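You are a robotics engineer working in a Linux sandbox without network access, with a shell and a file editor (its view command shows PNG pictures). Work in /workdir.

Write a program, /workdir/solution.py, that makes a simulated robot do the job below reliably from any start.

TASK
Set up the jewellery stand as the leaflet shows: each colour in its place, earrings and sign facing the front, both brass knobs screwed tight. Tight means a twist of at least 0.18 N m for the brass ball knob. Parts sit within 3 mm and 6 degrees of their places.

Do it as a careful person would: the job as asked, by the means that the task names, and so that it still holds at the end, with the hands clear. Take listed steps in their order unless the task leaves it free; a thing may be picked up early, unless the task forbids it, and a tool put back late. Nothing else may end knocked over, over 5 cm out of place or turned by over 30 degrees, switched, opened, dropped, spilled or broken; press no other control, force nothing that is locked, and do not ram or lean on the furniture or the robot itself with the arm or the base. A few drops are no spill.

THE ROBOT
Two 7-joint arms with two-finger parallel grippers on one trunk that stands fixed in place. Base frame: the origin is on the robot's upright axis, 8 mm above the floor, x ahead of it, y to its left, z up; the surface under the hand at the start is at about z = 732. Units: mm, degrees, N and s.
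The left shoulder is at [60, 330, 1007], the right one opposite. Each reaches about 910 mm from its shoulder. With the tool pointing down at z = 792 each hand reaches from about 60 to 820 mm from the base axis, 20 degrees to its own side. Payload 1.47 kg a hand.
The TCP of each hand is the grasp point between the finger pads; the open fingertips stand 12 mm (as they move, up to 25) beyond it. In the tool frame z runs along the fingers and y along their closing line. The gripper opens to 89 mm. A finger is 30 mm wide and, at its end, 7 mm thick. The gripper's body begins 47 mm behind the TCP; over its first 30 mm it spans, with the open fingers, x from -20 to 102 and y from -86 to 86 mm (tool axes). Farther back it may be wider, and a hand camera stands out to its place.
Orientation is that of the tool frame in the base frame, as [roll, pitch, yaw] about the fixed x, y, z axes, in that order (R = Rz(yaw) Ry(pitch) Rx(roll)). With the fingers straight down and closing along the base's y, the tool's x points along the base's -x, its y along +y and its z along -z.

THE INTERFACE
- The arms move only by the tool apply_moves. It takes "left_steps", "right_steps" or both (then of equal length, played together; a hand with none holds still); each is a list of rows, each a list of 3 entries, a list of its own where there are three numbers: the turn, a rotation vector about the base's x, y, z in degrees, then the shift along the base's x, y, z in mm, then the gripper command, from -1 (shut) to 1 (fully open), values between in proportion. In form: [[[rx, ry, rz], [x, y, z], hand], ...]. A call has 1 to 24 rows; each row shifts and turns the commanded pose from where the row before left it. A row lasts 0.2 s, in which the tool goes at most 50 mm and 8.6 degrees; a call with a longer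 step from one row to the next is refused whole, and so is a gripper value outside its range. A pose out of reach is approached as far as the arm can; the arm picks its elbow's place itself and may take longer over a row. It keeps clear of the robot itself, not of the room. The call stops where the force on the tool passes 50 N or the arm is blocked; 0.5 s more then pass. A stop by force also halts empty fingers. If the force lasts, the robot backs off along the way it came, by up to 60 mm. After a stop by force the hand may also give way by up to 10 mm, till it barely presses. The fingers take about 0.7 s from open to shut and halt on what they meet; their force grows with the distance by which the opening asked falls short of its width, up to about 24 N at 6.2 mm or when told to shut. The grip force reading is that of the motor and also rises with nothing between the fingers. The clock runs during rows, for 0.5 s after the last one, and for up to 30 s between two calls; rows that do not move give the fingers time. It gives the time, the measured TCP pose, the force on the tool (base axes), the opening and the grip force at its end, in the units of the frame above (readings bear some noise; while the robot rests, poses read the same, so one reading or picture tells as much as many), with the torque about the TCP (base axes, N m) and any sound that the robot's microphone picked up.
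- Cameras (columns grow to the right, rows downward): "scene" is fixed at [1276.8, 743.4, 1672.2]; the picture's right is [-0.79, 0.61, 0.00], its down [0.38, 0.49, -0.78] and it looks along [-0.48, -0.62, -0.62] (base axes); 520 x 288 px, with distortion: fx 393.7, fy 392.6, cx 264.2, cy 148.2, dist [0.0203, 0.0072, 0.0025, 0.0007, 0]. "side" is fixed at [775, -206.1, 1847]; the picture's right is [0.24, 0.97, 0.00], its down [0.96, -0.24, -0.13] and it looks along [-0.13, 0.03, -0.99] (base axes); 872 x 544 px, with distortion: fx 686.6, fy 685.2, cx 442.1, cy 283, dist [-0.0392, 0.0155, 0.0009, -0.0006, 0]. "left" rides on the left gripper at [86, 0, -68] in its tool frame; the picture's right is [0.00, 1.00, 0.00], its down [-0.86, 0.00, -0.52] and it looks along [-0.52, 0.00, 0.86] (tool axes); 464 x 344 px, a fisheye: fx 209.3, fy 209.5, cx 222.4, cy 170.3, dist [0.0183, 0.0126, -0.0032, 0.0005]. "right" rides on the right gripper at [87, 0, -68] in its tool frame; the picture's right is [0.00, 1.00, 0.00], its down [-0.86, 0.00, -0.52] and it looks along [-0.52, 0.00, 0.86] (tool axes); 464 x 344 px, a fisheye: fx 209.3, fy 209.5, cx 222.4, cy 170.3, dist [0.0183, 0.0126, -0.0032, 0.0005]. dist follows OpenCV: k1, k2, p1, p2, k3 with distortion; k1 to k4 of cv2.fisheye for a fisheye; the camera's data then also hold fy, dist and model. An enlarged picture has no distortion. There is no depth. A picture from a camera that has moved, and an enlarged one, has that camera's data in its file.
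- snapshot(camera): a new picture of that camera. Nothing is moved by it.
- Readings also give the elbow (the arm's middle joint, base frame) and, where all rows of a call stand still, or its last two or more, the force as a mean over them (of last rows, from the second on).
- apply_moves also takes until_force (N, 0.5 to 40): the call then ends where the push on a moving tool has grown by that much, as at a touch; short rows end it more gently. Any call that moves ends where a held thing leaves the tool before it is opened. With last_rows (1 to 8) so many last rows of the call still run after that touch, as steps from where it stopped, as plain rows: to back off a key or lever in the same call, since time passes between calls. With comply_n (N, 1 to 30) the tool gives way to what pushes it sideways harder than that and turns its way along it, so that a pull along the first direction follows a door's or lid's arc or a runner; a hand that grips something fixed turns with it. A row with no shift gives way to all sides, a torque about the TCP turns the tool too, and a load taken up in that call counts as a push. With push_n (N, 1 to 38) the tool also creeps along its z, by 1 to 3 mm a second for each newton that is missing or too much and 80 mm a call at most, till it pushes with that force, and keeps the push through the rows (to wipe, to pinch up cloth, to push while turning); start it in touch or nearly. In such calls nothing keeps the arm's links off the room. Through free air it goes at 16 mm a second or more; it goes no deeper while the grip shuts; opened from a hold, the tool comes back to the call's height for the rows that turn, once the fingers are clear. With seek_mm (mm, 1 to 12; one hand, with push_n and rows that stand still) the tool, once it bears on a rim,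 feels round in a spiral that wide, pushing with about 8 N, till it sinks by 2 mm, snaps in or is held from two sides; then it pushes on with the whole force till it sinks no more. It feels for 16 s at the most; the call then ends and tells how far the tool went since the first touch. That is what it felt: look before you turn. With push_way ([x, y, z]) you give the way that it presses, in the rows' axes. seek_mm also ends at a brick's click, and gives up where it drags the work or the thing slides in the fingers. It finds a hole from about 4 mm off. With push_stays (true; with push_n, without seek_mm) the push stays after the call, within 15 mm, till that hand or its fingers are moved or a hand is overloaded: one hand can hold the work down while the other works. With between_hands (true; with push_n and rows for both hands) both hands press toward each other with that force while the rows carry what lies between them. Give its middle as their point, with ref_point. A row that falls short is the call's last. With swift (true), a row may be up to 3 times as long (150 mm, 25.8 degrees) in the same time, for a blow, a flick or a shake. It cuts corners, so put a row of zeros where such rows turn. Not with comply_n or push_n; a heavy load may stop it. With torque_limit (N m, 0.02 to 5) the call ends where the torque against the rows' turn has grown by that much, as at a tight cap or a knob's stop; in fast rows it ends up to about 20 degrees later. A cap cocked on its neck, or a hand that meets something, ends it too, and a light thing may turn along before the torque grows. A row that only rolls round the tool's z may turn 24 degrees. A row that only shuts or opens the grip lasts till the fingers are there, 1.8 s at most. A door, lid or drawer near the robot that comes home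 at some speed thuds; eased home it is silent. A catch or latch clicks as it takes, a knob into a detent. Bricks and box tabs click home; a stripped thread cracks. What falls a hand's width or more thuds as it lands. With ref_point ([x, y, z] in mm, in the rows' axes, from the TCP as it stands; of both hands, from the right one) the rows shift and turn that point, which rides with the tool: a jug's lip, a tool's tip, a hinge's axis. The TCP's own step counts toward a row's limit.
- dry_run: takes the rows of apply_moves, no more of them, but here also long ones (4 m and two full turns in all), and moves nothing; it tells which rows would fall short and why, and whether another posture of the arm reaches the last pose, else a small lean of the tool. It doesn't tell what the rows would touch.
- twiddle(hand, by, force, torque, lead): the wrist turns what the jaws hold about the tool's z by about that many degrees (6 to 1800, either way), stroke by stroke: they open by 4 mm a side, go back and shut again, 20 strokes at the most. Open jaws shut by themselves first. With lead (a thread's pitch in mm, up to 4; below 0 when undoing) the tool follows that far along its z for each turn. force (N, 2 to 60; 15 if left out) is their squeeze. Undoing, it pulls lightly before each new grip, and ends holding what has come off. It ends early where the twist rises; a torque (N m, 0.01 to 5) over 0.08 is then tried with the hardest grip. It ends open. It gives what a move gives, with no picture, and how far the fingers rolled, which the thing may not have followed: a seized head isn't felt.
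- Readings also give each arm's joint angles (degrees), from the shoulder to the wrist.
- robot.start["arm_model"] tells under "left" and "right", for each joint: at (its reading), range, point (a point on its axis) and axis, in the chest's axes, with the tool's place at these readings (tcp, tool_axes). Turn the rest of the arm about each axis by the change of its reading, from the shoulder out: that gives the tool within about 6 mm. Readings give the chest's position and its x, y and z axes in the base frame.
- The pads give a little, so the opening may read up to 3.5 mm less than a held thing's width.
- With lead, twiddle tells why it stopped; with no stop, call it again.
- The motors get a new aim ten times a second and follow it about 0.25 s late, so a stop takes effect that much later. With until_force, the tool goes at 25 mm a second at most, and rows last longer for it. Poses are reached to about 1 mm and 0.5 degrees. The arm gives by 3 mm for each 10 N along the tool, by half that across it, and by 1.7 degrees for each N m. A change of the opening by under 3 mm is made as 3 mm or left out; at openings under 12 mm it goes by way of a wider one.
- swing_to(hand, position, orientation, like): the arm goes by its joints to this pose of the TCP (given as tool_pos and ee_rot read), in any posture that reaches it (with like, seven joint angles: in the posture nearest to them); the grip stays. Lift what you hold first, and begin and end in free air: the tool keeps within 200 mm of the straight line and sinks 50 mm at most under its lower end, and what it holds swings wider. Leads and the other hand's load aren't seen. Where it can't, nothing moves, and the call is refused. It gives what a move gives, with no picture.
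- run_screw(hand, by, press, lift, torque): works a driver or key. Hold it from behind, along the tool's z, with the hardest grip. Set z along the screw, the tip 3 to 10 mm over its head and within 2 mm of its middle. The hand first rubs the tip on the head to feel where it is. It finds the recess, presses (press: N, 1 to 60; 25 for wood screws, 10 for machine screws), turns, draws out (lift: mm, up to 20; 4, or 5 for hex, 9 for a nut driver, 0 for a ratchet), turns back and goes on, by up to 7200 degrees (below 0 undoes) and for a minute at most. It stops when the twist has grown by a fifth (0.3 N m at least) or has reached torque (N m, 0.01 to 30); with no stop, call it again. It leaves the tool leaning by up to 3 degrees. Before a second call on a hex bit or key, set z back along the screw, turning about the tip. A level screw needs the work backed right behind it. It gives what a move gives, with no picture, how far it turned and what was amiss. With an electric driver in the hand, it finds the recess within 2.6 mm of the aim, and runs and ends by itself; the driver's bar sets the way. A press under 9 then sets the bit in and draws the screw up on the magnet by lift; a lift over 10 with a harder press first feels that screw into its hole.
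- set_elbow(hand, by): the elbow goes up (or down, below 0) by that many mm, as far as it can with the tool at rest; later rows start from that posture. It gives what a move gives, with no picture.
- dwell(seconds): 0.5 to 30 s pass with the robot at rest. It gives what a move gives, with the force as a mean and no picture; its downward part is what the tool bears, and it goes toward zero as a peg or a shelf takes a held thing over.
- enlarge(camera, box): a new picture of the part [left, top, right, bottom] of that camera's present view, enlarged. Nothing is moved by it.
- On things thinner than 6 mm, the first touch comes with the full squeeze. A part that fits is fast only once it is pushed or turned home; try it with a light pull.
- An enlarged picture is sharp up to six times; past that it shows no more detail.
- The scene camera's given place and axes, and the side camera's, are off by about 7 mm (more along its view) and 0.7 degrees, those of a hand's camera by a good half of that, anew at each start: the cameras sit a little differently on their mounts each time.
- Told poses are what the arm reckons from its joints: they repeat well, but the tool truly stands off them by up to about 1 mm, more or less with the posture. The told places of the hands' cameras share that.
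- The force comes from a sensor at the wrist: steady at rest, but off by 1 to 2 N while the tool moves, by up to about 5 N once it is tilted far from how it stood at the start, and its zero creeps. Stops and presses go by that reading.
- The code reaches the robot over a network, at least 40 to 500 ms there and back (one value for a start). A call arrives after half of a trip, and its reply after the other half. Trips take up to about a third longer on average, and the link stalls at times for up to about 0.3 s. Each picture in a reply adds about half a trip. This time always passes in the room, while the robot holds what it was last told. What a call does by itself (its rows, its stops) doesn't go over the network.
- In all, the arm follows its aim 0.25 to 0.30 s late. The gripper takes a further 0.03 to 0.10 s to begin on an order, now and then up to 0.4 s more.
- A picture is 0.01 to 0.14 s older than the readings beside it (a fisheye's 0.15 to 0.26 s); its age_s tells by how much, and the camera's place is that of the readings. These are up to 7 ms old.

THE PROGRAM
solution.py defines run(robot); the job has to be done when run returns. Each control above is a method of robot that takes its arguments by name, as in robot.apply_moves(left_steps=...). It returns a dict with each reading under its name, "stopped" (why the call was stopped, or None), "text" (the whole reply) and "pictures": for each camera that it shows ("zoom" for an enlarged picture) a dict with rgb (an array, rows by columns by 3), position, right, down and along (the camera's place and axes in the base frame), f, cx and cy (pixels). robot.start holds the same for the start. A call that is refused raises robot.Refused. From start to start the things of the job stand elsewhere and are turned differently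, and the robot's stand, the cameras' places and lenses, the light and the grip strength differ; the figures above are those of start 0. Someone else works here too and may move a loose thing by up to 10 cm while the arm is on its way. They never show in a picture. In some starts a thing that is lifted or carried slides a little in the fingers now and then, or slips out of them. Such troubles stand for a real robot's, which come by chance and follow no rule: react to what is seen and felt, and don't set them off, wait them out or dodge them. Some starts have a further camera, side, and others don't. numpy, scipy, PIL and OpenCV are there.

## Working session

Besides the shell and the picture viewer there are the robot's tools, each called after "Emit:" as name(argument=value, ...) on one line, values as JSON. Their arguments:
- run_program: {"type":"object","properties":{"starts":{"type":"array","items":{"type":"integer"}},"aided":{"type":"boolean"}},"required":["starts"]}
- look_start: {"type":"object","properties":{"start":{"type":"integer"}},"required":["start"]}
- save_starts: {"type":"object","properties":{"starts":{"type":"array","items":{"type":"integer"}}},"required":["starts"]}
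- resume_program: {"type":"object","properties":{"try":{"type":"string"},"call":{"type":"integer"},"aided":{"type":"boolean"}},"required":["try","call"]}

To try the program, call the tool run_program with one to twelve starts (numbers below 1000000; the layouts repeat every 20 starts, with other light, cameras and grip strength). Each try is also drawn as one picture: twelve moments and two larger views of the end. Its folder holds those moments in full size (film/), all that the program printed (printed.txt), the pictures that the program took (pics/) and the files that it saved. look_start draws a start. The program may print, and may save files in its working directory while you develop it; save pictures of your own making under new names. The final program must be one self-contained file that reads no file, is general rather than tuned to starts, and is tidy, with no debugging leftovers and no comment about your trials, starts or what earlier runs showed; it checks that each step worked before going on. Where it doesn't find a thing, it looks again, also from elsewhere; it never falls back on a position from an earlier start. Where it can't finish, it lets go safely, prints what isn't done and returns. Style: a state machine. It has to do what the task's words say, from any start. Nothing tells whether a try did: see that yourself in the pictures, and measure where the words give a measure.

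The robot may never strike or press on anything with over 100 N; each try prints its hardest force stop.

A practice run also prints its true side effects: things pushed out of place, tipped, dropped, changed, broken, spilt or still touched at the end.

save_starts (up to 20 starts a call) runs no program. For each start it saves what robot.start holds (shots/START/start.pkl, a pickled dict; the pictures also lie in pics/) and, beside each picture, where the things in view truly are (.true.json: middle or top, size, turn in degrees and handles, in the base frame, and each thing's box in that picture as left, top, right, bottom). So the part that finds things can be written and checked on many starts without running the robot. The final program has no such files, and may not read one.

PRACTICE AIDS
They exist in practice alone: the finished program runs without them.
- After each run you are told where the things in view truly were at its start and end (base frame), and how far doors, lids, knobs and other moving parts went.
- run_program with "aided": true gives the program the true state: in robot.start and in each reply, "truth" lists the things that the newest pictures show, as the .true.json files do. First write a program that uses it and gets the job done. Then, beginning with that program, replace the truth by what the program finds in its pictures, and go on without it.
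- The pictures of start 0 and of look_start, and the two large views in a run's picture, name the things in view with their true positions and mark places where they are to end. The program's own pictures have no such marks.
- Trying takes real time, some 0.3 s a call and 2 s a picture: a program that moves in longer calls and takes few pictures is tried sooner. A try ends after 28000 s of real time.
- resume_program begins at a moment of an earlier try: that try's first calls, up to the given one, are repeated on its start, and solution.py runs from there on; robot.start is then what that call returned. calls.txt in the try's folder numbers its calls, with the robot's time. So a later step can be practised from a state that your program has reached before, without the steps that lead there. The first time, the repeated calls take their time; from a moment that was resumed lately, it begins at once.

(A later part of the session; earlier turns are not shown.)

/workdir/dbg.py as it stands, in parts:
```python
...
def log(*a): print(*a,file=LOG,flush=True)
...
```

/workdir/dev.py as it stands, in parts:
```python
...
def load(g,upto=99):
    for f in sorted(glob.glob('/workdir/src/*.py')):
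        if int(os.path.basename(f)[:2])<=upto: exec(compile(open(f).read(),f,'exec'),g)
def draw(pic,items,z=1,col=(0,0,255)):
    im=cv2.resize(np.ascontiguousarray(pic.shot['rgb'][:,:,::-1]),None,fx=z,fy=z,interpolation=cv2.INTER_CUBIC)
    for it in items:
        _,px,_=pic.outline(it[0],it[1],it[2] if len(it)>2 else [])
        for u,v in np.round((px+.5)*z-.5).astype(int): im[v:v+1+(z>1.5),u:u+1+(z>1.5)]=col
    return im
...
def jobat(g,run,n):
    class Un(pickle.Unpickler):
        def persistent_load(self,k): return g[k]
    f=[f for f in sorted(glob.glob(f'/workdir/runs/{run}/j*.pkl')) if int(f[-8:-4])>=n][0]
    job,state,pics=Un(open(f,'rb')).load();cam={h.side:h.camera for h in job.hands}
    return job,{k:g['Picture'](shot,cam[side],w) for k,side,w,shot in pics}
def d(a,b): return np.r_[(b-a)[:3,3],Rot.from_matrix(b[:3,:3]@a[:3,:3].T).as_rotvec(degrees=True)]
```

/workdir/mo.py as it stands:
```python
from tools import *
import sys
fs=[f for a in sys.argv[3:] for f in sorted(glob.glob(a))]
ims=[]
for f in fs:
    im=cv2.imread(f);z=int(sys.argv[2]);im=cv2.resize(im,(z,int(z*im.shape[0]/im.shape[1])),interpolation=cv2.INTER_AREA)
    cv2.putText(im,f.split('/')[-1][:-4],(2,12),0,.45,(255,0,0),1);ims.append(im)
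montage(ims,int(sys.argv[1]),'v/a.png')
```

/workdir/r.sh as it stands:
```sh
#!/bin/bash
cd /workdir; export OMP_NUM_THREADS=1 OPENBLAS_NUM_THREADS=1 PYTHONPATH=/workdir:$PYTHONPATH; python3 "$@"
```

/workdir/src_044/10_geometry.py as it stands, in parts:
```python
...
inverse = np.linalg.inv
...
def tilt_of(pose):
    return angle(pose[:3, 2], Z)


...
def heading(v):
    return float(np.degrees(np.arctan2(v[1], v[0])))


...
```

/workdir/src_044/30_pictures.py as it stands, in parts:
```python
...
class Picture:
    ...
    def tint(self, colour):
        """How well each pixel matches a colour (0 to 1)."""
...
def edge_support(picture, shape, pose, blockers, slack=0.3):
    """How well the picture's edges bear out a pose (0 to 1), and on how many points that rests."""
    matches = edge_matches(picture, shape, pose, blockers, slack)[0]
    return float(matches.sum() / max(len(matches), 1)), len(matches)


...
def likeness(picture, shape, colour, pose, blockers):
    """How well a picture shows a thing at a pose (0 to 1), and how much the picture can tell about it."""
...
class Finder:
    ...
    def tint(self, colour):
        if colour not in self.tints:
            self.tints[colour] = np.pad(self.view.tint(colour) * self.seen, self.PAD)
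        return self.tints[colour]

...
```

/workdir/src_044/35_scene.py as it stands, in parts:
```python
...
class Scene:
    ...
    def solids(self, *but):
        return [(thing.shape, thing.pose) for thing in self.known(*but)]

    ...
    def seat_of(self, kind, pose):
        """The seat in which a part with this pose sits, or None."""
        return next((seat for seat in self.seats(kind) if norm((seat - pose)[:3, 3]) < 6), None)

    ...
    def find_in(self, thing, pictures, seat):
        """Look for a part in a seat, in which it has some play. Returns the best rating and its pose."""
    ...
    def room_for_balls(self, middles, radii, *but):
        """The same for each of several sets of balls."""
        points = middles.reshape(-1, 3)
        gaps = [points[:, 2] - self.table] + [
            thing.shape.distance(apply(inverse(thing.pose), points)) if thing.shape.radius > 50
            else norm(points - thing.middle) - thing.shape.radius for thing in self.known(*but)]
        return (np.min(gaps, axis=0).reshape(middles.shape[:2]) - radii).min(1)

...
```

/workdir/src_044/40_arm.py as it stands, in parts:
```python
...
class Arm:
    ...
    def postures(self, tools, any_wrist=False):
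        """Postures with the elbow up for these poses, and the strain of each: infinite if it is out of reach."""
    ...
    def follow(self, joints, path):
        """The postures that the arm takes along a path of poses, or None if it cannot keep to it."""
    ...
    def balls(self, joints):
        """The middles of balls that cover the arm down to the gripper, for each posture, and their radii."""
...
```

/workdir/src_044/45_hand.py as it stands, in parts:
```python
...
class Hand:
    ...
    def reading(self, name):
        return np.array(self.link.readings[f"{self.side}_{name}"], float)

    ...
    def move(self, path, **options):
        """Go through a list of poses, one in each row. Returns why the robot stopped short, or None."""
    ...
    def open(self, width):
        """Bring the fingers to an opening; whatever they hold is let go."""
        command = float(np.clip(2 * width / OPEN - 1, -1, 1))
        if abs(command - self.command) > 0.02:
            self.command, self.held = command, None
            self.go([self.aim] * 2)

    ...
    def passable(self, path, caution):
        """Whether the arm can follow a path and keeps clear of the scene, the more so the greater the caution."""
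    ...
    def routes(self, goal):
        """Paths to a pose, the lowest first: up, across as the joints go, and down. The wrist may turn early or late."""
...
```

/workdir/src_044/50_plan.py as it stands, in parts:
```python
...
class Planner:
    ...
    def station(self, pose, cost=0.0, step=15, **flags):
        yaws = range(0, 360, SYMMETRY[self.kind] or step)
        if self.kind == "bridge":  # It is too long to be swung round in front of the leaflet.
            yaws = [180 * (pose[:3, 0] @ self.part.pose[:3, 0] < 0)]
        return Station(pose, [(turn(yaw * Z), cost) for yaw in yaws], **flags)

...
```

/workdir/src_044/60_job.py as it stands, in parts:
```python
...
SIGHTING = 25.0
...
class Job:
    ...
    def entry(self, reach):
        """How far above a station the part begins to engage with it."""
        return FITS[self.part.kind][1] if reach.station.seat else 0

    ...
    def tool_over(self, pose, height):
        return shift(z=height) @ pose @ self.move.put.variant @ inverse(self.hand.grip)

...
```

```bash
cd /workdir && grep -n -E "pad|sign|inspect" runs/044_start78/log.txt | head -50 | cut -c1-200; awk '/ inspect_/{p=1} p{print}' runs/044_start78/log.txt | head -12 | cut -c1-200; grep -B18 " inspect_" runs/044_start78/log.txt | cut -c1-150
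```

```text
155:535 locate_pad0 green pad [764.1 217.5 770.7] tilt 0 [ 0.5 -1.7 -1.9] 4s
156:535 plan_pad0 left cost 7.5 GRASP [755.4 -81.7 761.9] lean 25/25 tilt 0 56 56 3s
157:541 grasp_pad0 40.0 27.6 [-0.8  0.8 -0.3] 0s
158:543 carry_pad0 SETBACK there is no clear way for the green pad
159:543 recover_pad0 0s
161:547 set_down_pad0 0s
162:554 locate_pad0 green pad [764.1 218.2 770.7] tilt 0 [-0.8  0.2  0. ] 4s
163:554 plan_pad0 left cost 7.5 GRASP [755.4 -81.7 761.9] lean 25/25 tilt 0 56 56 3s
164:560 grasp_pad0 40.0 27.8 [-0.9  0.6 -0.3] 0s
167:566 seat_pad0 RELEASE [-0.  -0.2  0.3  0.1 -0.3 -0.1] [-0.1  0.   5. ] 0s
168:573 locate_pad0 green pad [755.6 -81.8 772.7] tilt 0 [ 0.4 -0.2  0.3] 1s
169:573 plan_pad0 right cost 0.8 GRASP goal lean 13/13 tilt 0 56 56 0s
170:580 grasp_pad0 40.0 27.8 [ 0.1 -0.1 -0.3] 0s
173:585 seat_pad0 RELEASE [-0.3  0.1  1.  -0.  -0.2  0.2] [-0.6  0.3  5.5] 0s
174:   fit find_in green pad 0.98 [-0.4 -0.2  1.4 -0.1 -0.3  0.1]
175:588 verify_pad0 True [-0.4 -0.2  1.4] [-0.  -0.3  0.1] lean -1.6 [('pink', 6), ('blue', 6), ('yell', 6)] 0s
176:593 locate_pad1 purple pad [770.2 302.6 770.7] tilt 0 [-0.6 -0.   0. ] 4s
177:593 plan_pad1 left cost 7.5 GRASP [755.5 -81.2 761.9] lean 25/25 tilt 0 56 56 3s
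178:599 grasp_pad1 40.0 27.4 [-0.8  0.3 -0.1] 0s
179:601 carry_pad1 SETBACK there is no clear way for the purple pad
180:601 recover_pad1 0s
182:605 set_down_pad1 0s
183:612 locate_pad1 purple pad [770.1 302.4 770.7] tilt 0 [0.1 0.6 0. ] 4s
184:612 plan_pad1 left cost 7.5 GRASP [755.5 -81.2 761.9] lean 25/25 tilt 0 56 56 3s
185:618 grasp_pad1 40.0 27.9 [-0.2  0.6 -0.5] 0s
188:623 seat_pad1 RELEASE [-0.6 -0.3  1.2  0.2  0.1  0. ] [-1.9  1.2  6.2] 0s
189:630 locate_pad1 purple pad [754.6 -81.8 772.7] tilt 0 [-0.8 -0.2  0.1] 1s
190:630 plan_pad1 right cost 0.8 GRASP goal lean 13/13 tilt 0 56 56 0s
191:636 grasp_pad1 40.0 27.7 [ 0.4 -0.1  0.3] 0s
194:641 seat_pad1 RELEASE [-0.6 -0.1  1.1  0.2 -0.2  0.1] [-0.4  0.1  5.8] 0s
195:   fit find_in purple pad 1.03 [-0.6 -0.4  1.6 -0.  -0.3  0.3]
196:644 verify_pad1 True [-0.6 -0.4  1.6] [-0.  -0.3  0.3] lean -2.0 [('pink', 6), ('blue', 6), ('yell', 6)] 0s
197:649 locate_pad2 orange pad [757.3 133.2 770.7] tilt 0 [ -0.2   0.4 -17.5] 4s
198:649 plan_pad2 left cost 7.0 GRASP goal lean 25/25 tilt 0 56 56 0s
199:655 grasp_pad2 40.0 27.3 [-0.4  0.5  0. ] 0s
200:657 carry_pad2 SETBACK there is no clear way for the orange pad
201:657 recover_pad2 0s
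203:661 set_down_pad2 0s
204:668 locate_pad2 orange pad [757.8 133.2 770.7] tilt 0 [ 0.5 -0.6  0. ] 4s
205:668 plan_pad2 left cost 7.0 GRASP goal lean 25/25 tilt 0 56 56 0s
206:674 grasp_pad2 40.0 28.0 [-0.6  0.4  0. ] 0s
209:679 seat_pad2 RELEASE [ 0.  -0.1  0.2 -0.1  0.   0.2] [0. 0. 5.] 0s
210:   fit find_in orange pad 1.05 [-0.1 -0.6  0.3 -0.4 -0.2  0.2]
211:682 verify_pad2 True [-0.1 -0.5  0.3] [-0.3 -0.2  0.2] lean -0.6 [('pink', 6), ('blue', 6), ('yell', 6)] 0s
212:687 locate_sign0 black sign [692.6 308.2 774.9] tilt 1 [-0.1 -0.   0. ] 2s
213:687 plan_sign0 left cost 3.3 GRASP goal lean 18/19 tilt 0 74 74 0s
214:693 grasp_sign0 58.1 28.0 [-0.3  0.2  0.1] 0s
217:698 seat_sign0 RELEASE [-0.8 -0.3 -0.4  0.3 -0.2  0.4] [-1.5  0.5  6. ] 0s
218:   fit find_in black sign 0.81 [-0.7  0.1 -0.8  0.1  0.6  0.4]
219:701 verify_sign0 True [-0.4  0.  -0.8] [0.1 0.6 0.4] lean -0.1 [('pink', 6), ('blue', 6), ('yell', 6)] 0s
708 inspect_sign0 7s
712 locate_cone1 grey cone [ 626.8 -102.5  869.5] tilt 0 [0.8 0.1 0.7] 4s
795 locate_cone0 SETBACK the grey cone is nowhere to be seen
795 recover_cone0 0s
805 locate_cone0 grey cone [ 723.2 -373.7  757.8] tilt 111  19s
805 plan_cone0 SETBACK no grip takes the grey cone to its place for now
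805 recover_cone0 0s
878 locate_cone0 SETBACK the grey cone is nowhere to be seen
878 recover_cone0 0s
953 locate_cone0 SETBACK the grey cone is nowhere to be seen
953 recover_cone0 0s
978 locate_cone0 grey cone [ 702.2 -563.9  750.9] tilt 108  54s
   fit find_in black sign 0.81 [-0.7  0.1 -0.8  0.1  0.6  0.4]
701 verify_sign0 True [-0.4  0.  -0.8] [0.1 0.6 0.4] lean -0.1 [('pink', 6), ('blue', 6), ('yell', 6)] 0s
   fit find_in walnut bridge 0.78 [-0.2  0.1  1.  -0.1  0.1  0.1]
   fit find_in gold knob 0.66 [ 0.8 -2.1  5.   0.5  0.2  0. ]
   fit find_in gold knob 0.65 [ 0.4 -0.4 -0.2  0.5  0.   0. ]
   fit find_in grey cone 0.49 [-0.3  1.1  0.5  1.1  0.6 -0. ]
   fit find_in grey cone 0.25 [-0.2 -0.8  1.1 -0.3  0.4  0. ]
   fit find_in grey cone 0.30 [ 0.1 -0.5  1.  -0.2  0.4 -0. ]
   fit find_in gold ring 0.51 [-0.7 -0.7  0.3  0.8  0.7  0. ]
   fit find_in red ring 0.69 [-0.3 -0.4  1.   0.5  0.2  0. ]
   fit find_in teal ring 0.54 [ 0.8  0.4 -0.1  1.1  0.6 -0.1]
   fit find_in pink card 0.55 [ 0.1  0.1  0.8 -0.1  5.5  0.1]
   fit find_in blue card 0.68 [ 0.5 -0.   0.1 -0.5 -5.8  0.1]
   fit find_in yellow card 0.53 [-1.6  0.5  1.   1.9  7.   0.2]
   fit find_in green pad 0.79 [-0.4  0.3  0.7  2.5  0.6 -0.1]
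   fit find_in purple pad 0.83 [-0.7 -0.4  0.8  0.3  0.9  0.5]
   fit find_in orange pad 0.81 [0.2 0.2 1.  0.1 0.1 0.3]
   fit find_in black sign 0.66 [-0.4  0.2  0.2  0.5  0.3  0.6]
708 inspect_sign0 7s
```

```bash
cd /workdir && sed -n 68,92p runs/044_start94/calls.txt | cut -c1-260; ls runs/044_start94/ | head -60 | tr '\n' ' '; python3 mo.py 3 420 'runs/044_start94/o007*' 'runs/044_start94/o008[0-3]*'
```

```text
68 171.4 s apply_moves
69 176.9 s apply_moves
70 182.4 s apply_moves
71 182.5 s enlarge
72 185.6 s apply_moves
73 187.1 s apply_moves
74 188.9 s apply_moves
75 192.7 s apply_moves
76 192.8 s enlarge
77 193.0 s snapshot
78 195.5 s apply_moves
79 195.7 s enlarge
80 195.9 s snapshot
81 198.4 s apply_moves
82 198.5 s enlarge
83 198.7 s snapshot
84 203.1 s apply_moves
85 203.2 s enlarge
86 203.4 s snapshot
87 206.1 s apply_moves
88 207.4 s apply_moves
89 209.7 s apply_moves
90 211.9 s apply_moves
91 214.9 s swing_to
92 216.3 s apply_moves
calls.txt film film.png j0045.pkl j0049.pkl j0052.pkl j0055.pkl j0056.pkl j0058.pkl j0060.pkl j0062.pkl j0067.pkl j0071.pkl j0074.pkl j0075.pkl j0077.pkl j0078.pkl j0080.pkl j0081.pkl j0083.pkl j0084.pkl j0086.pkl j0089.pkl j0159.pkl j0229.pkl j0299.pkl j0369.pkl j0439.pkl j0509.pkl j0579.pkl j0649.pkl j0719.pkl j0789.pkl j0859.pkl j0929.pkl j0999.pkl j1069.pkl j1139.pkl j1209.pkl j1279.pkl j1349.pkl j1419.pkl j1489.pkl log.txt o0008_survey_post0.png o0011_survey_post0.png o0012_survey_post0.png o0014_survey_post0.png o0019_survey_post0.png o0022_survey_post0.png o0023_survey_post0.png o0025_survey_post0.png o0028_survey_post0.png o0030_survey_post0.png o0033_survey_post0.png o0035_survey_post0.png o0037_survey_post0.png o0039_survey_post0.png o0043_survey_post0.png o0045_survey_post0.png 
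```

View /workdir/v/a.png

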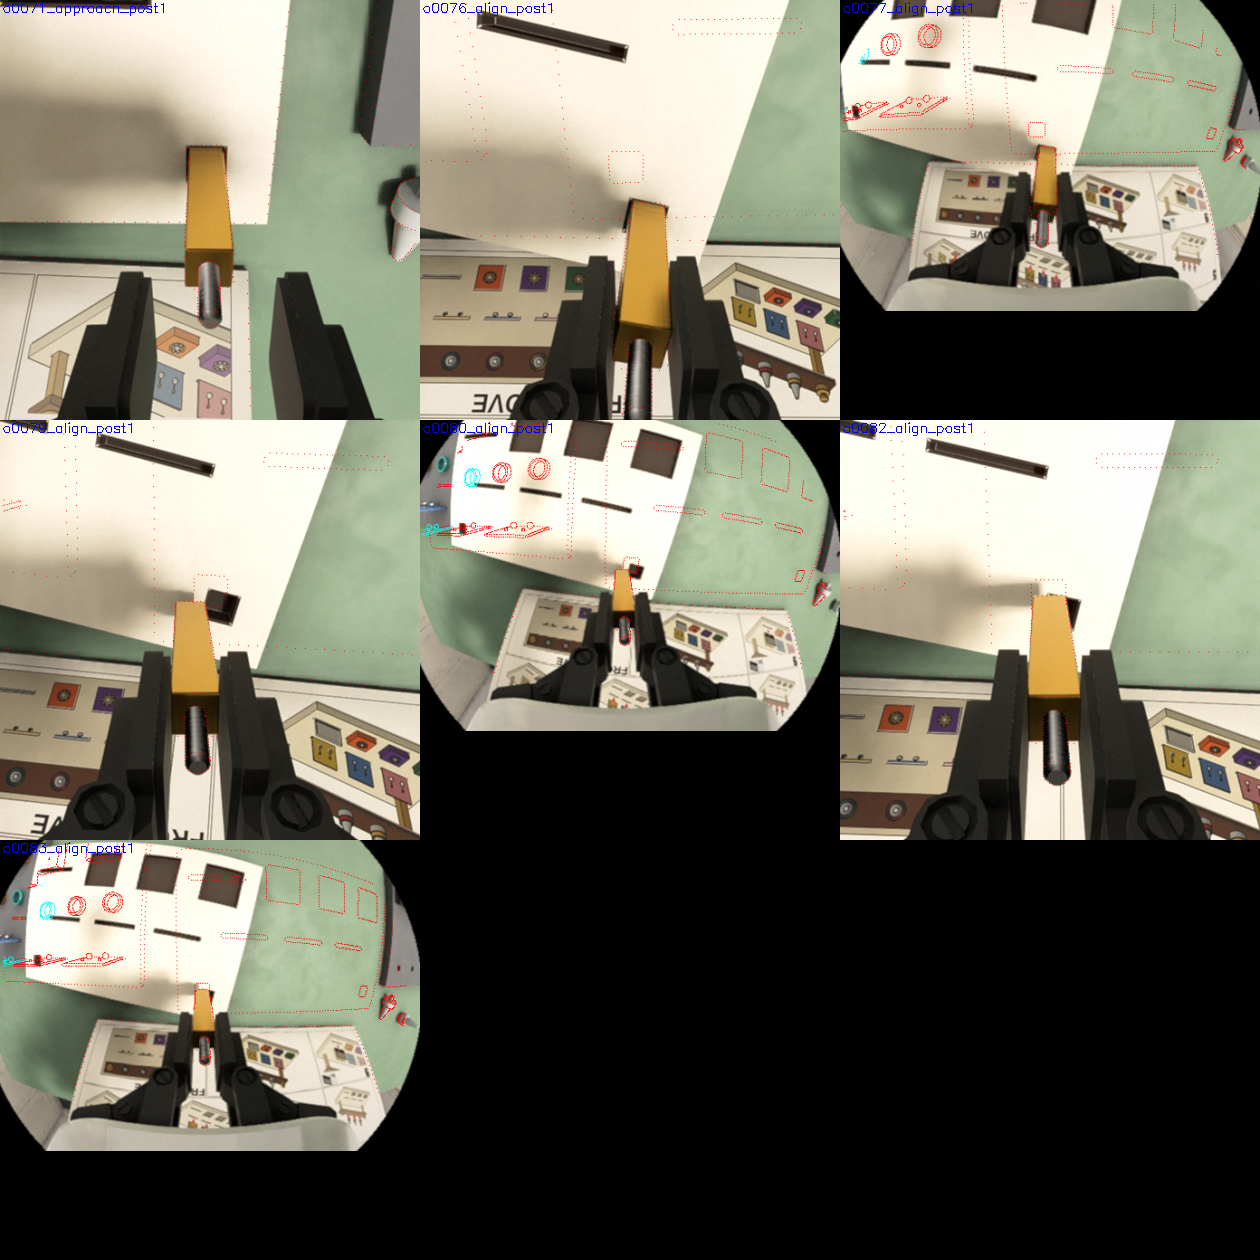

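```bash
cd /workdir && cat > m40.py <<'E'
import re,glob,collections,numpy as np
R=collections.defaultdict(list)
for f in glob.glob('runs/0[234]*/log.txt'):
    prev=''
    for l in open(f):
        if ' locate_' in l: prev=l
        m=re.match(r'(\d+) grasp_([a-z]+)\S* (\S+) (\S+) \[(.*?)\]',l)
        if m:
            F=np.array(m[5].split(),float);R[m[2]].append((F[2],np.hypot(*F[:2])))
            if F[2]<-1.6 or np.hypot(*F[:2])>2.2: print(f,l.strip(),'|',prev.strip()[:70])
for k,v in R.items(): print(k,len(v),np.percentile(np.array(v),[0,5,50,95,100],axis=0).T.round(1).tolist())
E
python3 m40.py | tail -30; grep -h -A2 "locate_post.* 80[5-9]\.\|locate_post.* 81[0-9]\." runs/04[2-4]*/log.txt runs/038*/log.txt | grep grasp_ | head -20
cat > m41.py <<'E'
from dev import *
load(globals())
job0,_=jobat(globals(),'044_start78',712);job,pics=jobat(globals(),'044_start78',713);sc=job.scene;t=job.part
place=job.place(job.step);ks=sorted(pics)[:4];print(ks,place[:3,3]);ims=[]
for k in ks:
    p=pics[k];s,pose=sc.find_in(t,[p],place);print(k,s,d(place,pose),edge_support(p,t.shape,pose,sc.solids(t),.4),likeness(p,t.shape,t.colour,pose,sc.solids(t)))
    ims.append(cv2.resize(draw(p,[(t.shape,pose,sc.solids(t))]),(500,500)));ims.append(cv2.resize(cv2.cvtColor(np.uint8(255*p.tint('grey')),cv2.COLOR_GRAY2BGR),(500,500)))
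cv2.imwrite('v/a.png',np.vstack([np.hstack(ims[:2]),np.hstack(ims[2:4])]))
E
./r.sh m41.py
```

```text
runs/026_start56/log.txt 447 grasp_sign0 3.2 21.8 [ 0.6  0.2 -3.3] 0s | 441 locate_sign0 black sign [663.6 470.6 760.5] tilt 9 [ -3.2  -3.5 -2
runs/042_start77/log.txt 162 grasp_bridge0 42.0 28.0 [-0.2  0.  -1.7] 0s | 156 locate_bridge0 walnut bridge [ 776.2 -305.5  758.2] tilt 1 [ 3.6  
runs/042_start77/log.txt 250 grasp_knob0 25.6 27.6 [ 0.2  0.1 -2. ] 0s | 244 locate_knob0 gold knob [ 646.8 -479.6  750.4] tilt 0 [-0.1  0.2  0
runs/042_start77/log.txt 330 grasp_cone2 24.8 27.7 [ 0.   0.  -1.8] 0s | 324 locate_cone2 grey cone [ 649.3 -310.   762.2] tilt 1 [0.3 0.1 0.1]
runs/044_start77/log.txt 204 grasp_knob1 25.2 28.0 [-0.2  0.  -1.8] 0s | 198 locate_knob1 gold knob [ 804.2 -226.1  766.2] tilt 0 [ 14.7 -59.2 
runs/044_start77/log.txt 303 grasp_knob0 26.0 28.0 [-0.2  0.3 -1.7] 0s | 297 locate_knob0 gold knob [ 646.6 -479.6  750.2] tilt 0 [-0.1 -0.1  0
runs/044_start77/log.txt 420 grasp_cone0 24.8 27.7 [ 0.2  0.1 -1.8] 0s | 414 locate_cone0 grey cone [ 709.8 -501.4  761.9] tilt 0 [-0.3  0.7 -0
runs/035_start61/log.txt 563 grasp_pad0 40.0 27.7 [ 0.6 -0.8 -1.7] 0s | 555 locate_pad0 green pad [761.3  85.8 762.2] tilt 0 [-0.9 -0.4 -0. ] 
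runs/035_start62/log.txt 629 grasp_pad0 40.2 27.8 [ 0.3  2.3 -0.4] 0s | 621 locate_pad0 green pad [548.9 261.7 751.7] tilt 0 [-0.3 -0.8  3.3] 
runs/035_start62/log.txt 704 grasp_pad2 39.9 27.6 [ 0.8  2.5 -0.3] 0s | 697 locate_pad2 orange pad [551.4 262.6 751.3] tilt 0 [ 0.5 -0.9  2.9]
runs/035_start62/log.txt 761 grasp_pad1 40.2 27.1 [ 0.6  2.3 -0.4] 0s | 754 locate_pad1 purple pad [551.4 263.4 751. ] tilt 0 [ 0.5 -0.1  2.6]
runs/035_start62/log.txt 804 grasp_sign0 58.1 27.6 [-0.4 -2.4  1.4] 0s | 798 locate_sign0 black sign [719.4 310.4 768.6] tilt 1 [-0.8 -3.2 -0. 
runs/044_start94/log.txt 74 grasp_post1 14.8 21.2 [  2.1   2.4 -12. ] 0s | 67 locate_post1 gold post [660.6  57.7 808.7] tilt 1 [-0.7 -1.8 -0.4] 
post 87 [[-12.0, -1.4, -0.9, -0.5, 0.5], [0.0, 0.1, 0.2, 0.6, 3.2]]
knob 95 [[-2.0, -1.5, -0.7, -0.2, 0.2], [0.0, 0.1, 0.4, 0.9, 1.0]]
bridge 45 [[-1.7, -1.6, -1.1, -0.7, -0.3], [0.1, 0.1, 0.3, 0.6, 0.6]]
card 180 [[-1.4, -0.7, -0.2, 0.3, 0.7], [0.0, 0.2, 0.5, 1.1, 1.8]]
cone 125 [[-1.8, -1.5, -0.4, 0.2, 0.6], [0.0, 0.1, 0.5, 1.1, 1.6]]
ring 94 [[-1.6, -0.7, -0.0, 0.6, 1.8], [0.0, 0.1, 0.5, 1.1, 1.5]]
pad 152 [[-1.7, -1.1, -0.2, 0.6, 1.6], [0.0, 0.1, 0.5, 1.4, 2.6]]
sign 48 [[-3.3, -0.8, -0.2, 0.9, 1.4], [0.0, 0.2, 0.6, 1.2, 2.4]]
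74 grasp_post1 14.8 21.2 [  2.1   2.4 -12. ] 0s
[714, 716, 718, 720] [ 622.34 -164.02  842.72]
714 0.5173509581597394 [-1.87  0.65  0.71  0.95  1.58 -0.  ] (0.6732954893853822, 167) (np.float64(0.5173509581597394), np.float64(2.4117647058823533))
716 0.3310218299005497 [ 0.54 -0.42  0.1  -0.26 -0.25 -0.  ] (0.7578308702932703, 144) (np.float64(0.3310218299005497), np.float64(2.3684210526315788))
718 0.23127496994240102 [-0.09 -0.27 -0.01 -0.22 -0.09 -0.  ] (0.6066519941059078, 139) (np.float64(0.23127496994240102), np.float64(1.3551803372150575))
720 0.20187293602719647 [-0.46  0.38  0.01 -0.    0.44  0.  ] (0.6594095753606836, 139) (np.float64(0.20187293602719647), np.float64(1.3873315025219408))
```

View /workdir/v/a.png

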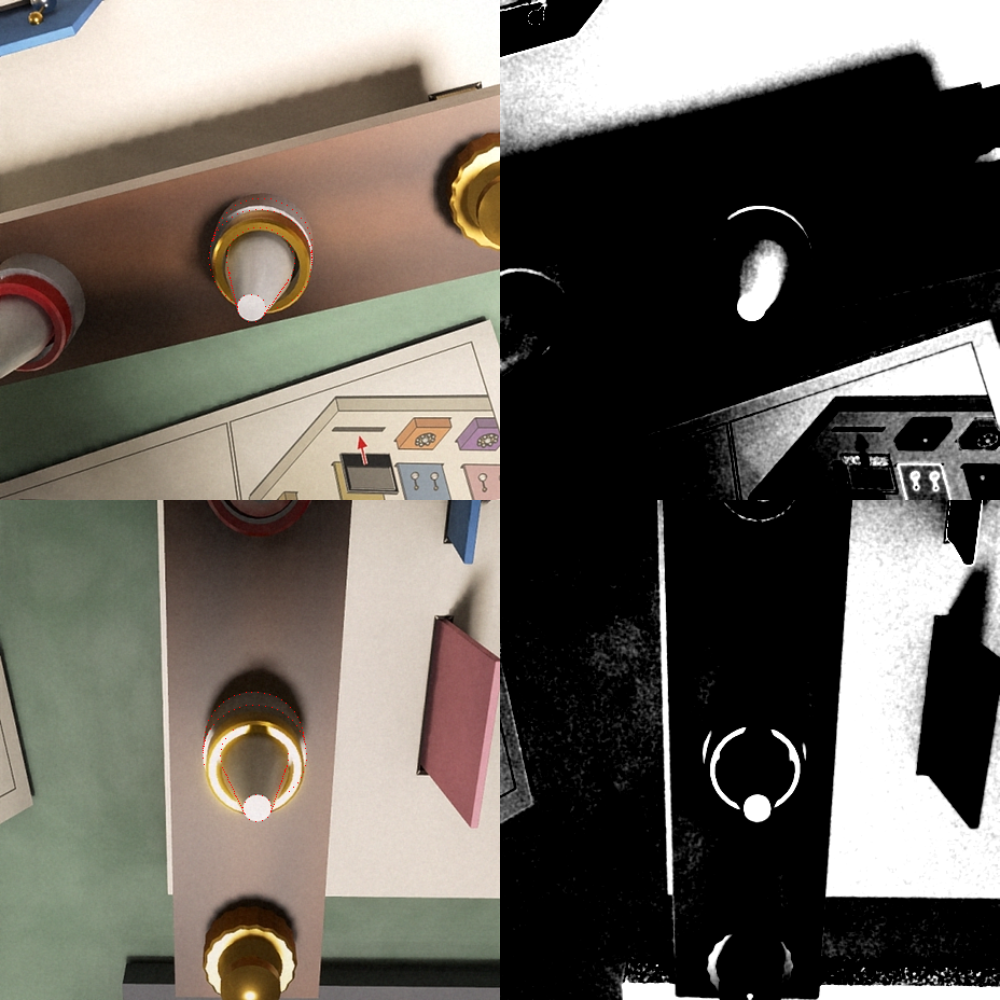

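```bash
cd /workdir && cat > m42.py <<'E'
from dev import *
load(globals())
for run in sorted(glob.glob('runs/04[24]*')+glob.glob('runs/038*')):
    L=open(run+'/log.txt').read().split('\n')
    for l in L:
        if ' grasp_post' in l or ' grasp_pad' in l or ' grasp_sign' in l or ' grasp_card' in l:
            if 'SETBACK' in l: continue
            n=int(l.split()[0]);job,_=jobat(globals(),run[5:],n-4);t=job.part;seat=job.scene.seat_of(t.kind,t.pose)
            if seat is None: continue
            off=inverse(seat)@t.pose;tw=(heading(off[:3,0])+45)%90-45
            if t.kind=='post' or abs(tw)>1.2: print(run[5:],n,t.kind,off[:3,3],'twist %.1f tilt %.1f'%(tw,tilt_of(off)),l.split()[2],l[l.index('['):])
E
./r.sh m42.py; grep -h "find_in grey cone" runs/04[24]*/log.txt runs/038*/log.txt | awk '{print $5}' | sort -n | tr '\n' ' '
```

```text
038_start68 79 post [-1.18  1.06 -0.  ] twist -2.4 tilt 0.4 14.0 [-0.7  0.1 -1. ] 0s
038_start68 98 post [0.22 0.3  0.  ] twist -0.2 tilt 0.3 14.0 [-0.2 -0.2 -0.9] 0s
038_start68 117 post [ 0.13  0.43 -0.  ] twist 0.9 tilt 0.2 14.0 [-0.4  0.3 -1.1] 0s
038_start69 54 post [-0.35  0.68  0.  ] twist 0.8 tilt 0.4 14.0 [ 0.   0.1 -1. ] 0s
038_start69 73 post [ 0.08  0.49 -0.  ] twist 2.1 tilt 0.3 14.0 [ 0.   0.2 -1.3] 0s
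038_start70 54 post [-0.51  0.88 -0.  ] twist 1.1 tilt 0.2 13.9 [ 0.3  0.2 -1. ] 0s
038_start70 73 post [-1.21  1.   -0.  ] twist 1.2 tilt 0.3 13.9 [ 0.1  0.2 -0.9] 0s
038_start71 55 post [-1.02  2.14  0.  ] twist -1.0 tilt 0.3 13.9 [ 0.2  0.2 -0.8] 0s
038_start71 75 post [-1.62  1.35  0.  ] twist -0.2 tilt 0.5 13.9 [ 0.1  0.1 -0.7] 0s
038_start72 80 post [-0.83  0.95 -0.  ] twist 0.4 tilt 0.4 14.0 [ 0.3 -0.9 -1.1] 0s
038_start72 115 post [-0.07  0.65  0.  ] twist 1.5 tilt 0.3 14.0 [ 0.  -0.5 -0.7] 0s
038_start74 55 post [ 0.85  0.9  -0.  ] twist -1.7 tilt 0.8 14.0 [ 0.3  0.4 -0.6] 0s
038_start74 74 post [ 0.47 -0.26 -0.  ] twist 0.4 tilt 0.1 14.0 [ 0.  -0.2 -0.8] 0s
038_start74 93 post [-0.3   0.88 -0.  ] twist -2.1 tilt 0.1 14.0 [-0.3  0.2 -0.5] 0s
042_start71 55 post [-0.99  2.05  0.  ] twist -0.7 tilt 0.2 13.9 [ 0.1  0.1 -0.8] 0s
042_start71 75 post [-1.54  1.23  0.  ] twist -0.4 tilt 0.4 13.9 [ 0.   0.1 -0.8] 0s
042_start71 509 card [1.63 0.63 0.  ] twist -5.2 tilt 5.0 2.5 [0.2 0.4 0. ] 0s
042_start74 55 post [ 0.62  0.96 -0.  ] twist -1.8 tilt 0.5 14.0 [ 0.1  0.4 -0.9] 0s
042_start74 74 post [ 0.44 -0.76  0.  ] twist 0.7 tilt 0.2 14.0 [ 0.  -0.3 -0.6] 0s
042_start74 93 post [-0.05  0.5  -0.  ] twist -0.3 tilt 0.3 14.0 [ 0.   0.5 -0.6] 0s
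042_start76 54 post [-0.31  0.02 -0.  ] twist 0.1 tilt 0.1 13.3 [-0.2 -0.3  0.5] 0s
042_start76 188 post [-1.81  0.53  0.  ] twist 2.2 tilt 0.2 14.0 [ 0.  -0.2 -0.9] 0s
042_start77 54 post [-0.42  1.54 -0.  ] twist -0.2 tilt 0.2 14.0 [ 0.  -0.2 -1.4] 0s
042_start77 74 post [-0.79  1.61  0.  ] twist 0.6 tilt 0.2 14.0 [-0.2  0.  -1.5] 0s
042_start78 54 post [ 0.71  0.1  -0.  ] twist 1.7 tilt 0.3 14.1 [-0.2 -0.1 -1.1] 0s
042_start78 74 post [ 0.76  0.22 -0.  ] twist 1.7 tilt 0.3 14.1 [-0.4  0.4 -1.1] 0s
044_start74 55 post [ 0.36  0.62 -0.  ] twist -1.8 tilt 0.2 14.0 [ 0.3  0.2 -0.6] 0s
044_start74 67 post [0.65 0.12 0.  ] twist -1.4 tilt 0.2 14.0 [ 0.   0.  -0.8] 0s
044_start74 86 post [ 0.78 -0.78 -0.  ] twist 0.2 tilt 0.1 14.0 [-0.2 -0.3 -0.8] 0s
044_start74 105 post [ 0.51  0.18 -0.  ] twist 1.2 tilt 0.4 14.0 [ 0.1  0.2 -0.7] 0s
044_start76 54 post [-0.48  0.57 -0.  ] twist -0.2 tilt 0.1 14.0 [-0.1 -0.4 -0.7] 0s
044_start76 74 post [0.07 0.88 0.  ] twist 1.0 tilt 0.4 14.0 [ 0.1 -0.1 -0.7] 0s
044_start77 54 post [-0.5   1.15 -0.  ] twist -0.4 tilt 0.2 14.0 [-0.1 -0.3 -1.4] 0s
044_start77 73 post [-0.27  1.2   0.  ] twist 0.8 tilt 0.1 14.0 [-0.1 -0.3 -1.5] 0s
044_start78 54 post [0.93 0.52 0.  ] twist 1.7 tilt 0.4 14.1 [-0.3  0.  -1. ] 0s
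044_start78 74 post [0.66 0.45 0.  ] twist 1.8 tilt 0.5 14.1 [-0.3  0.2 -0.9] 0s
044_start94 55 post [ 0.05  0.87 -0.  ] twist -0.3 tilt 0.2 14.1 [-0.1  0.4 -0.6] 0s
044_start94 74 post [-1.82 -1.56 -0.  ] twist 4.9 tilt 1.3 14.8 [  2.1   2.4 -12. ] 0s
044_start96 54 post [-0.71  0.38  0.  ] twist 0.5 tilt 0.5 14.0 [ 0.1  0.1 -1.2] 0s
044_start96 74 post [-0.17  0.74  0.  ] twist 1.6 tilt 0.3 14.0 [-0.2 -0.3 -1. ] 0s
0.21 0.21 0.21 0.23 0.25 0.30 0.30 0.30 0.31 0.32 0.33 0.33 0.33 0.33 0.35 0.37 0.37 0.37 0.38 0.39 0.41 0.41 0.41 0.42 0.42 0.42 0.42 0.42 0.43 0.44 0.45 0.45 0.46 0.47 0.48 0.48 0.48 0.48 0.49 0.49 0.49 0.49 0.50 0.50 0.51 0.52 0.52 0.53 0.53 0.53 0.53 0.54 0.54 0.55 0.55 0.55 0.55 0.55 0.55 0.56 0.56 0.56 0.57 0.57 0.58 0.58 0.59 0.59 0.60 0.61 0.63 0.65 0.65 0.65 0.66 0.67 0.68 0.68 0.71 0.75 0.76 0.76 0.77 0.77 0.78 0.78 0.78 0.78 0.79 0.79 0.79 0.80 0.80 0.80 0.81 0.81 0.82 0.83 0.83 0.83 0.84 0.84 0.84 0.84 0.84 0.84 0.84 0.85 0.85 0.87 0.87 
```

```bash
cd /workdir && cat m30.py; cat > m43.py <<'E'
from dev import *
load(globals())
for n in (541,543,560):
    job,_=jobat(globals(),'044_start78',n);h=job.hand
    if n==541: goal=job.tool_over(job.move.put.station.pose,job.entry(job.move.put)+SIGHTING)
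    q=h.reading('joint angles');print(n,q,h.arm.postures([h.tool,goal]))
    for i,path in enumerate(h.routes(goal)):
        P=h.arm.follow(q,path)
        if i<9: print('  ',i,len(path),None if P is None else (P[-1],job.scene.room_for_balls(*h.arm.balls(P),h.held).min().round(1)),h.passable(path,1),h.passable(path,.3))
E
./r.sh m43.py; grep -n "knob" runs/044_start96/log.txt | cut -c1-160 | head -50
```

```text
from dev import *
load(globals())
job,pics=jobat(globals(),sys.argv[1],int(sys.argv[2]));h=job.hand;sc=job.scene
for x in job.hands: x.camera.__dict__.setdefault('bias',np.zeros(3))
goal=job.tool_over(job.move.put.station.pose, job.entry(job.move.put) + SIGHTING)
print(h.reading('joint angles'),h.arm.postures([h.tool,goal]),h.room(h.tool,h.opening),h.room(goal,h.opening))
for path in h.routes(goal):
    q=h.arm.follow(h.reading('joint angles'),path)
    if q is None: print('nofollow',next(i for i in range(1,len(path)+1) if h.arm.follow(h.reading('joint angles'),path[:i]) is None),len(path));continue
    g=sc.room_for_balls(*h.arm.balls(q),h.held);r=[h.room(p,h.opening) for p in path];print(len(path),'balls %.0f@%d'%(g.min(),g.argmin()),'room %.0f@%d'%(min(r),np.argmin(r)),q[g.argmin()].round())
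541 [ -3.4  42.7  14.6  92.1 -26.7  23.3  23.8] (array([[  9.21,  41.25,   0.  ,  93.14,  -5.8 ,  21.1 ,  10.17],
       [ 33.58,  67.12,   0.  ,  43.46, -15.85,  48.69,  37.96]]), array([0.36, 1.73]))
   0 12 (array([ 29.47,  67.69,  10.37,  42.78, -27.29,  50.3 ,  41.66]), np.float64(2.1)) False False
   1 12 (array([ 29.31,  67.72,  10.78,  42.75, -27.74,  50.38,  41.79]), np.float64(1.7)) False False
   2 14 (array([ 29.07,  67.78,  11.41,  42.7 , -28.43,  50.5 ,  42.  ]), np.float64(1.0)) False False
   3 16 (array([ 28.76,  67.87,  12.25,  42.63, -29.33,  50.67,  42.27]), np.float64(0.2)) False False
   4 18 (array([ 28.45,  67.95,  13.07,  42.57, -30.21,  50.83,  42.53]), np.float64(-0.6)) False False
   5 21 (array([ 28.06,  68.07,  14.13,  42.48, -31.35,  51.05,  42.86]), np.float64(-1.3)) False False
   6 23 (array([ 27.58,  68.23,  15.43,  42.37, -32.75,  51.33,  43.26]), np.float64(-0.6)) False False
   7 27 (array([ 27.02,  68.42,  16.97,  42.24, -34.4 ,  51.68,  43.72]), np.float64(0.4)) False False
   8 33 (array([ 27.23,  68.34,  16.37,  42.29, -33.76,  51.54,  43.54]), np.float64(0.0)) False False
543 [ -3.4  42.7  14.6  92.1 -26.7  23.3  23.8] (array([[  9.21,  41.26,   0.  ,  93.13,  -5.92,  21.1 ,  10.37],
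       [ 33.58,  67.12,   0.  ,  43.46, -15.85,  48.69,  37.96]]), array([0.36, 1.73]))
   0 12 (array([ 29.47,  67.69,  10.36,  42.78, -27.29,  50.3 ,  41.65]), np.float64(2.1)) False False
   1 12 (array([ 29.31,  67.72,  10.78,  42.75, -27.74,  50.37,  41.79]), np.float64(1.7)) False False
   2 14 (array([ 29.08,  67.78,  11.4 ,  42.7 , -28.41,  50.5 ,  42.  ]), np.float64(1.0)) False False
   3 16 (array([ 28.76,  67.87,  12.24,  42.64, -29.32,  50.66,  42.27]), np.float64(0.2)) False False
   4 18 (array([ 28.45,  67.95,  13.05,  42.57, -30.2 ,  50.83,  42.52]), np.float64(-0.6)) False False
   5 21 (array([ 28.06,  68.07,  14.11,  42.48, -31.33,  51.05,  42.86]), np.float64(-1.3)) False False
   6 23 (array([ 27.59,  68.22,  15.41,  42.38, -32.72,  51.33,  43.25]), np.float64(-0.6)) False False
   7 27 (array([ 27.03,  68.42,  16.95,  42.24, -34.37,  51.67,  43.71]), np.float64(0.4)) False False
   8 33 (array([ 27.24,  68.34,  16.35,  42.3 , -33.73,  51.54,  43.53]), np.float64(0.0)) False False
560 [ -5.   42.7  16.5  92.5 -30.   23.2  25.9] (array([[  9.23,  40.91,   0.  ,  93.85,  -6.34,  20.34,  10.43],
       [ 33.58,  67.12,   0.  ,  43.46, -15.85,  48.69,  37.96]]), array([0.42, 1.73]))
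   0 12 (array([ 28.57,  67.92,  12.73,  42.6 , -29.85,  50.76,  42.42]), np.float64(-0.3)) False False
   1 12 (array([ 28.43,  67.96,  13.13,  42.56, -30.28,  50.84,  42.55]), np.float64(-0.7)) False False
   2 14 (array([ 28.2 ,  68.03,  13.73,  42.51, -30.93,  50.97,  42.74]), np.float64(-1.1)) False False
   3 16 (array([ 27.9 ,  68.12,  14.54,  42.45, -31.8 ,  51.14,  42.99]), np.float64(-1.2)) False False
   4 18 (array([ 27.61,  68.21,  15.34,  42.38, -32.65,  51.31,  43.23]), np.float64(-0.6)) False False
   5 20 (array([ 27.23,  68.35,  16.4 ,  42.29, -33.78,  51.55,  43.55]), np.float64(0.1)) False False
   6 23 (array([ 26.77,  68.51,  17.66,  42.18, -35.12,  51.84,  43.92]), np.float64(0.8)) False False
   7 27 (array([ 26.24,  68.72,  19.18,  42.05, -36.73,  52.19,  44.35]), np.float64(1.7)) False False
   8 33 (array([ 26.42,  68.65,  18.67,  42.1 , -36.19,  52.07,  44.21]), np.float64(1.4)) False False
26:107 locate_knob1 gold knob [ 665.  -353.4  777.8] tilt 0 [ 0.5 -0.   2.5] 4s
27:107 plan_knob1 right cost 1.9 GRASP goal lean 17/17 tilt 0 41 41 0s
28:110 approach_knob1 SETBACK the gold knob is no longer where it was
29:110 recover_knob1 0s
30:119 locate_knob1 gold knob [ 715.6 -337.5  778. ] tilt 0 [50.6 15.9  0.1] 6s
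31:119 plan_knob1 right cost 3.1 GRASP goal lean 27/27 tilt 0 41 41 0s
32:125 grasp_knob1 24.8 28.0 [ 0.8 -0.4 -1.4] 0s
38:134 seat_knob1 RELEASE [ 1.5  0.8  7.4  0.2  0.2 -0.1] [ 0.1 -1.1  5.6] 0s
39:   fit find_in gold knob 0.88 [-0.1 -0.6  5.9 -0.4 -0.1 -0. ]
40:137 verify_knob1 False [-0.1 -0.5  5.9] [-0.4  0.  45. ] lean -0.2 [('pink', 1), ('blue', 1), ('yell', 1)] 0s
41:142 mount_knob1 left 15 lean 0 3s
43:170 tighten_knob1 SCREW 737.499999999999 0s
44:210 screw_knob1 SETBACK the knob turns without getting tight
45:211 recover_knob1 0s
46:216 locate_knob1 gold knob [615.2 175.7 867.6] tilt 0 [ 0.6  0.1 -5.9] 2s
47:220 mount_knob1 left 15 lean 0 2s
49:243 tighten_knob1 VERIFY 1017.4999999999986 0s
50:   fit find_in gold knob 0.87 [ 0.7 -1.  -0.   0.1  0.5  0. ]
51:244 verify_knob1 True [ 1.2 -1.2 -0. ] [0.  0.5 0. ] lean 3.0 [('pink', 1), ('blue', 1), ('yell', 1)] 0s
52:250 locate_knob0 gold knob [ 671.  -403.3  775.4] tilt 0 [-0.1 -0.   0. ] 4s
53:250 plan_knob0 right cost 0.0 GRASP goal lean 0/0 tilt 0 41 41 0s
54:256 grasp_knob0 25.2 27.9 [ 0.1 -0.3 -0.9] 0s
58:261 seat_knob0 RELEASE [ 0.8  0.4  5.6  0.1 -0.1 -0.1] [ 0.1 -1.   4.8] 0s
59:   fit find_in gold knob 0.90 [ 0.7  0.2  6.1 -0.6 -0.  -0. ]
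60:264 verify_knob0 False [-0.4 -0.5  6.1] [-0.6  0.1 30. ] lean -0.8 [('pink', 1), ('blue', 1), ('yell', 1)] 0s
61:268 mount_knob0 right 15 lean 0 2s
63:292 tighten_knob0 SCREW 389.9999999999999 0s
65:324 tighten_knob0 SCREW 1587.4999999999995 0s
67:348 tighten_knob0 SCREW 1954.9999999999995 0s
68:372 screw_knob0 SETBACK the knob turns without getting tight
69:373 recover_knob0 0s
70:379 locate_knob0 gold knob [605.5 -68.6 867.6] tilt 0 [ 0.2 -0.1 -6.1] 2s
71:383 mount_knob0 right 15 lean 0 3s
73:424 tighten_knob0 VERIFY 2619.9999999999995 0s
74:   fit find_in gold knob 0.90 [ 0.4  0.6 -0.3  0.2  0.3  0. ]
75:425 verify_knob0 True [ 0.4  0.2 -0.3] [0.1 0.3 0. ] lean 1.0 [('pink', 1), ('blue', 1), ('yell', 1)] 0s
192:   fit find_in gold knob 0.66 [-0.   0.1  0.6 -0.1  0.6 -0. ]
193:   fit find_in gold knob 0.63 [-0.   0.   0.4  0.5  0.1  0. ]
222:   fit find_in gold knob 0.59 [0.4 0.2 0.1 0.6 0.7 0. ]
223:   fit find_in gold knob 0.66 [ 0.4  0.6  0.6  0.3 -0.   0.1]
```

```bash
cd /workdir && cat m31.py; sed -n 41,75p runs/044_start96/log.txt | grep call | cut -c1-220; sed -n 195,210p runs/044_start96/calls.txt;  sed -n 221,243p runs/044_start96/calls.txt | awk '{printf "%s ",$2}'; echo; grep -h "tighten_knob.* VERIFY" runs/03[5-8]*/log.txt runs/04*/log.txt | awk '{printf "%d ",$4}'; python3 mo.py 3 420 'runs/044_start96/o021[2-6]*' 'runs/044_start96/o0244*' 'runs/044_start96/o037[4-9]*' 'runs/044_start96/o0425*'
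```

```text
from dev import *
load(globals())
run=sys.argv[1]
for f in sorted(glob.glob(f'runs/{run}/j*.pkl')):
    n=int(f[-8:-4])
    if int(sys.argv[2])<=n<=int(sys.argv[3]):
        job,_=jobat(globals(),run,n);h=job.hand
        print(n,job.last,d(job.stroke[0],h.tool),h.reading('force'),h.reading('wrist_torque'),h.opening,h.reading('joint angles'))
   call 152 apply_moves stopped in row 5 (left hand): the torque grew by the amount asked; the commanded pose is now the measured one []
   call 234 apply_moves stopped in row 3 (left hand): the torque grew by the amount asked; the commanded pose is now the measured one []
   call 274 apply_moves stopped in row 4 (right hand): the torque grew by the amount asked; the commanded pose is now the measured one []
   call 306 apply_moves stopped in row 10 (right hand): the torque grew by the amount asked; the commanded pose is now the measured one []
   call 330 apply_moves stopped in row 3 (right hand): the torque grew by the amount asked; the commanded pose is now the measured one []
   call 417 apply_moves stopped in row 3 (right hand): the torque grew by the amount asked; the commanded pose is now the measured one []
195 439.0 s apply_moves
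196 442.6 s apply_moves
197 443.7 s apply_moves
198 447.5 s apply_moves
199 448.7 s apply_moves
200 452.3 s apply_moves
201 453.4 s apply_moves
202 457.2 s apply_moves
203 458.4 s apply_moves
204 462.2 s apply_moves
205 463.3 s apply_moves
206 467.1 s apply_moves
207 468.3 s apply_moves
208 472.3 s apply_moves
209 473.4 s apply_moves
210 477.2 s apply_moves
507.9 511.5 512.7 516.5 517.6 521.6 522.8 526.6 527.8 531.4 532.5 536.3 537.8 539.0 540.2 541.6 542.9 543.9 544.9 546.0 547.2 548.4 550.5 
2304 2282 2307 2407 2282 3347 3045 2307 2294 2307 3189 2317 2337 20 2307 2382 2620 2762 245 2282 3032 20 344 20 524 344 20 20 569 344 222 87 2239 344 669 2262 2495 2325 895 2740 2290 2317 2382 2372 2747 714 2317 2260 2307 2515 2307 2337 2295 2262 2372 3704 2294 2384 2262 2474 2295 2302 2327 2610 2295 1017 2619 
```

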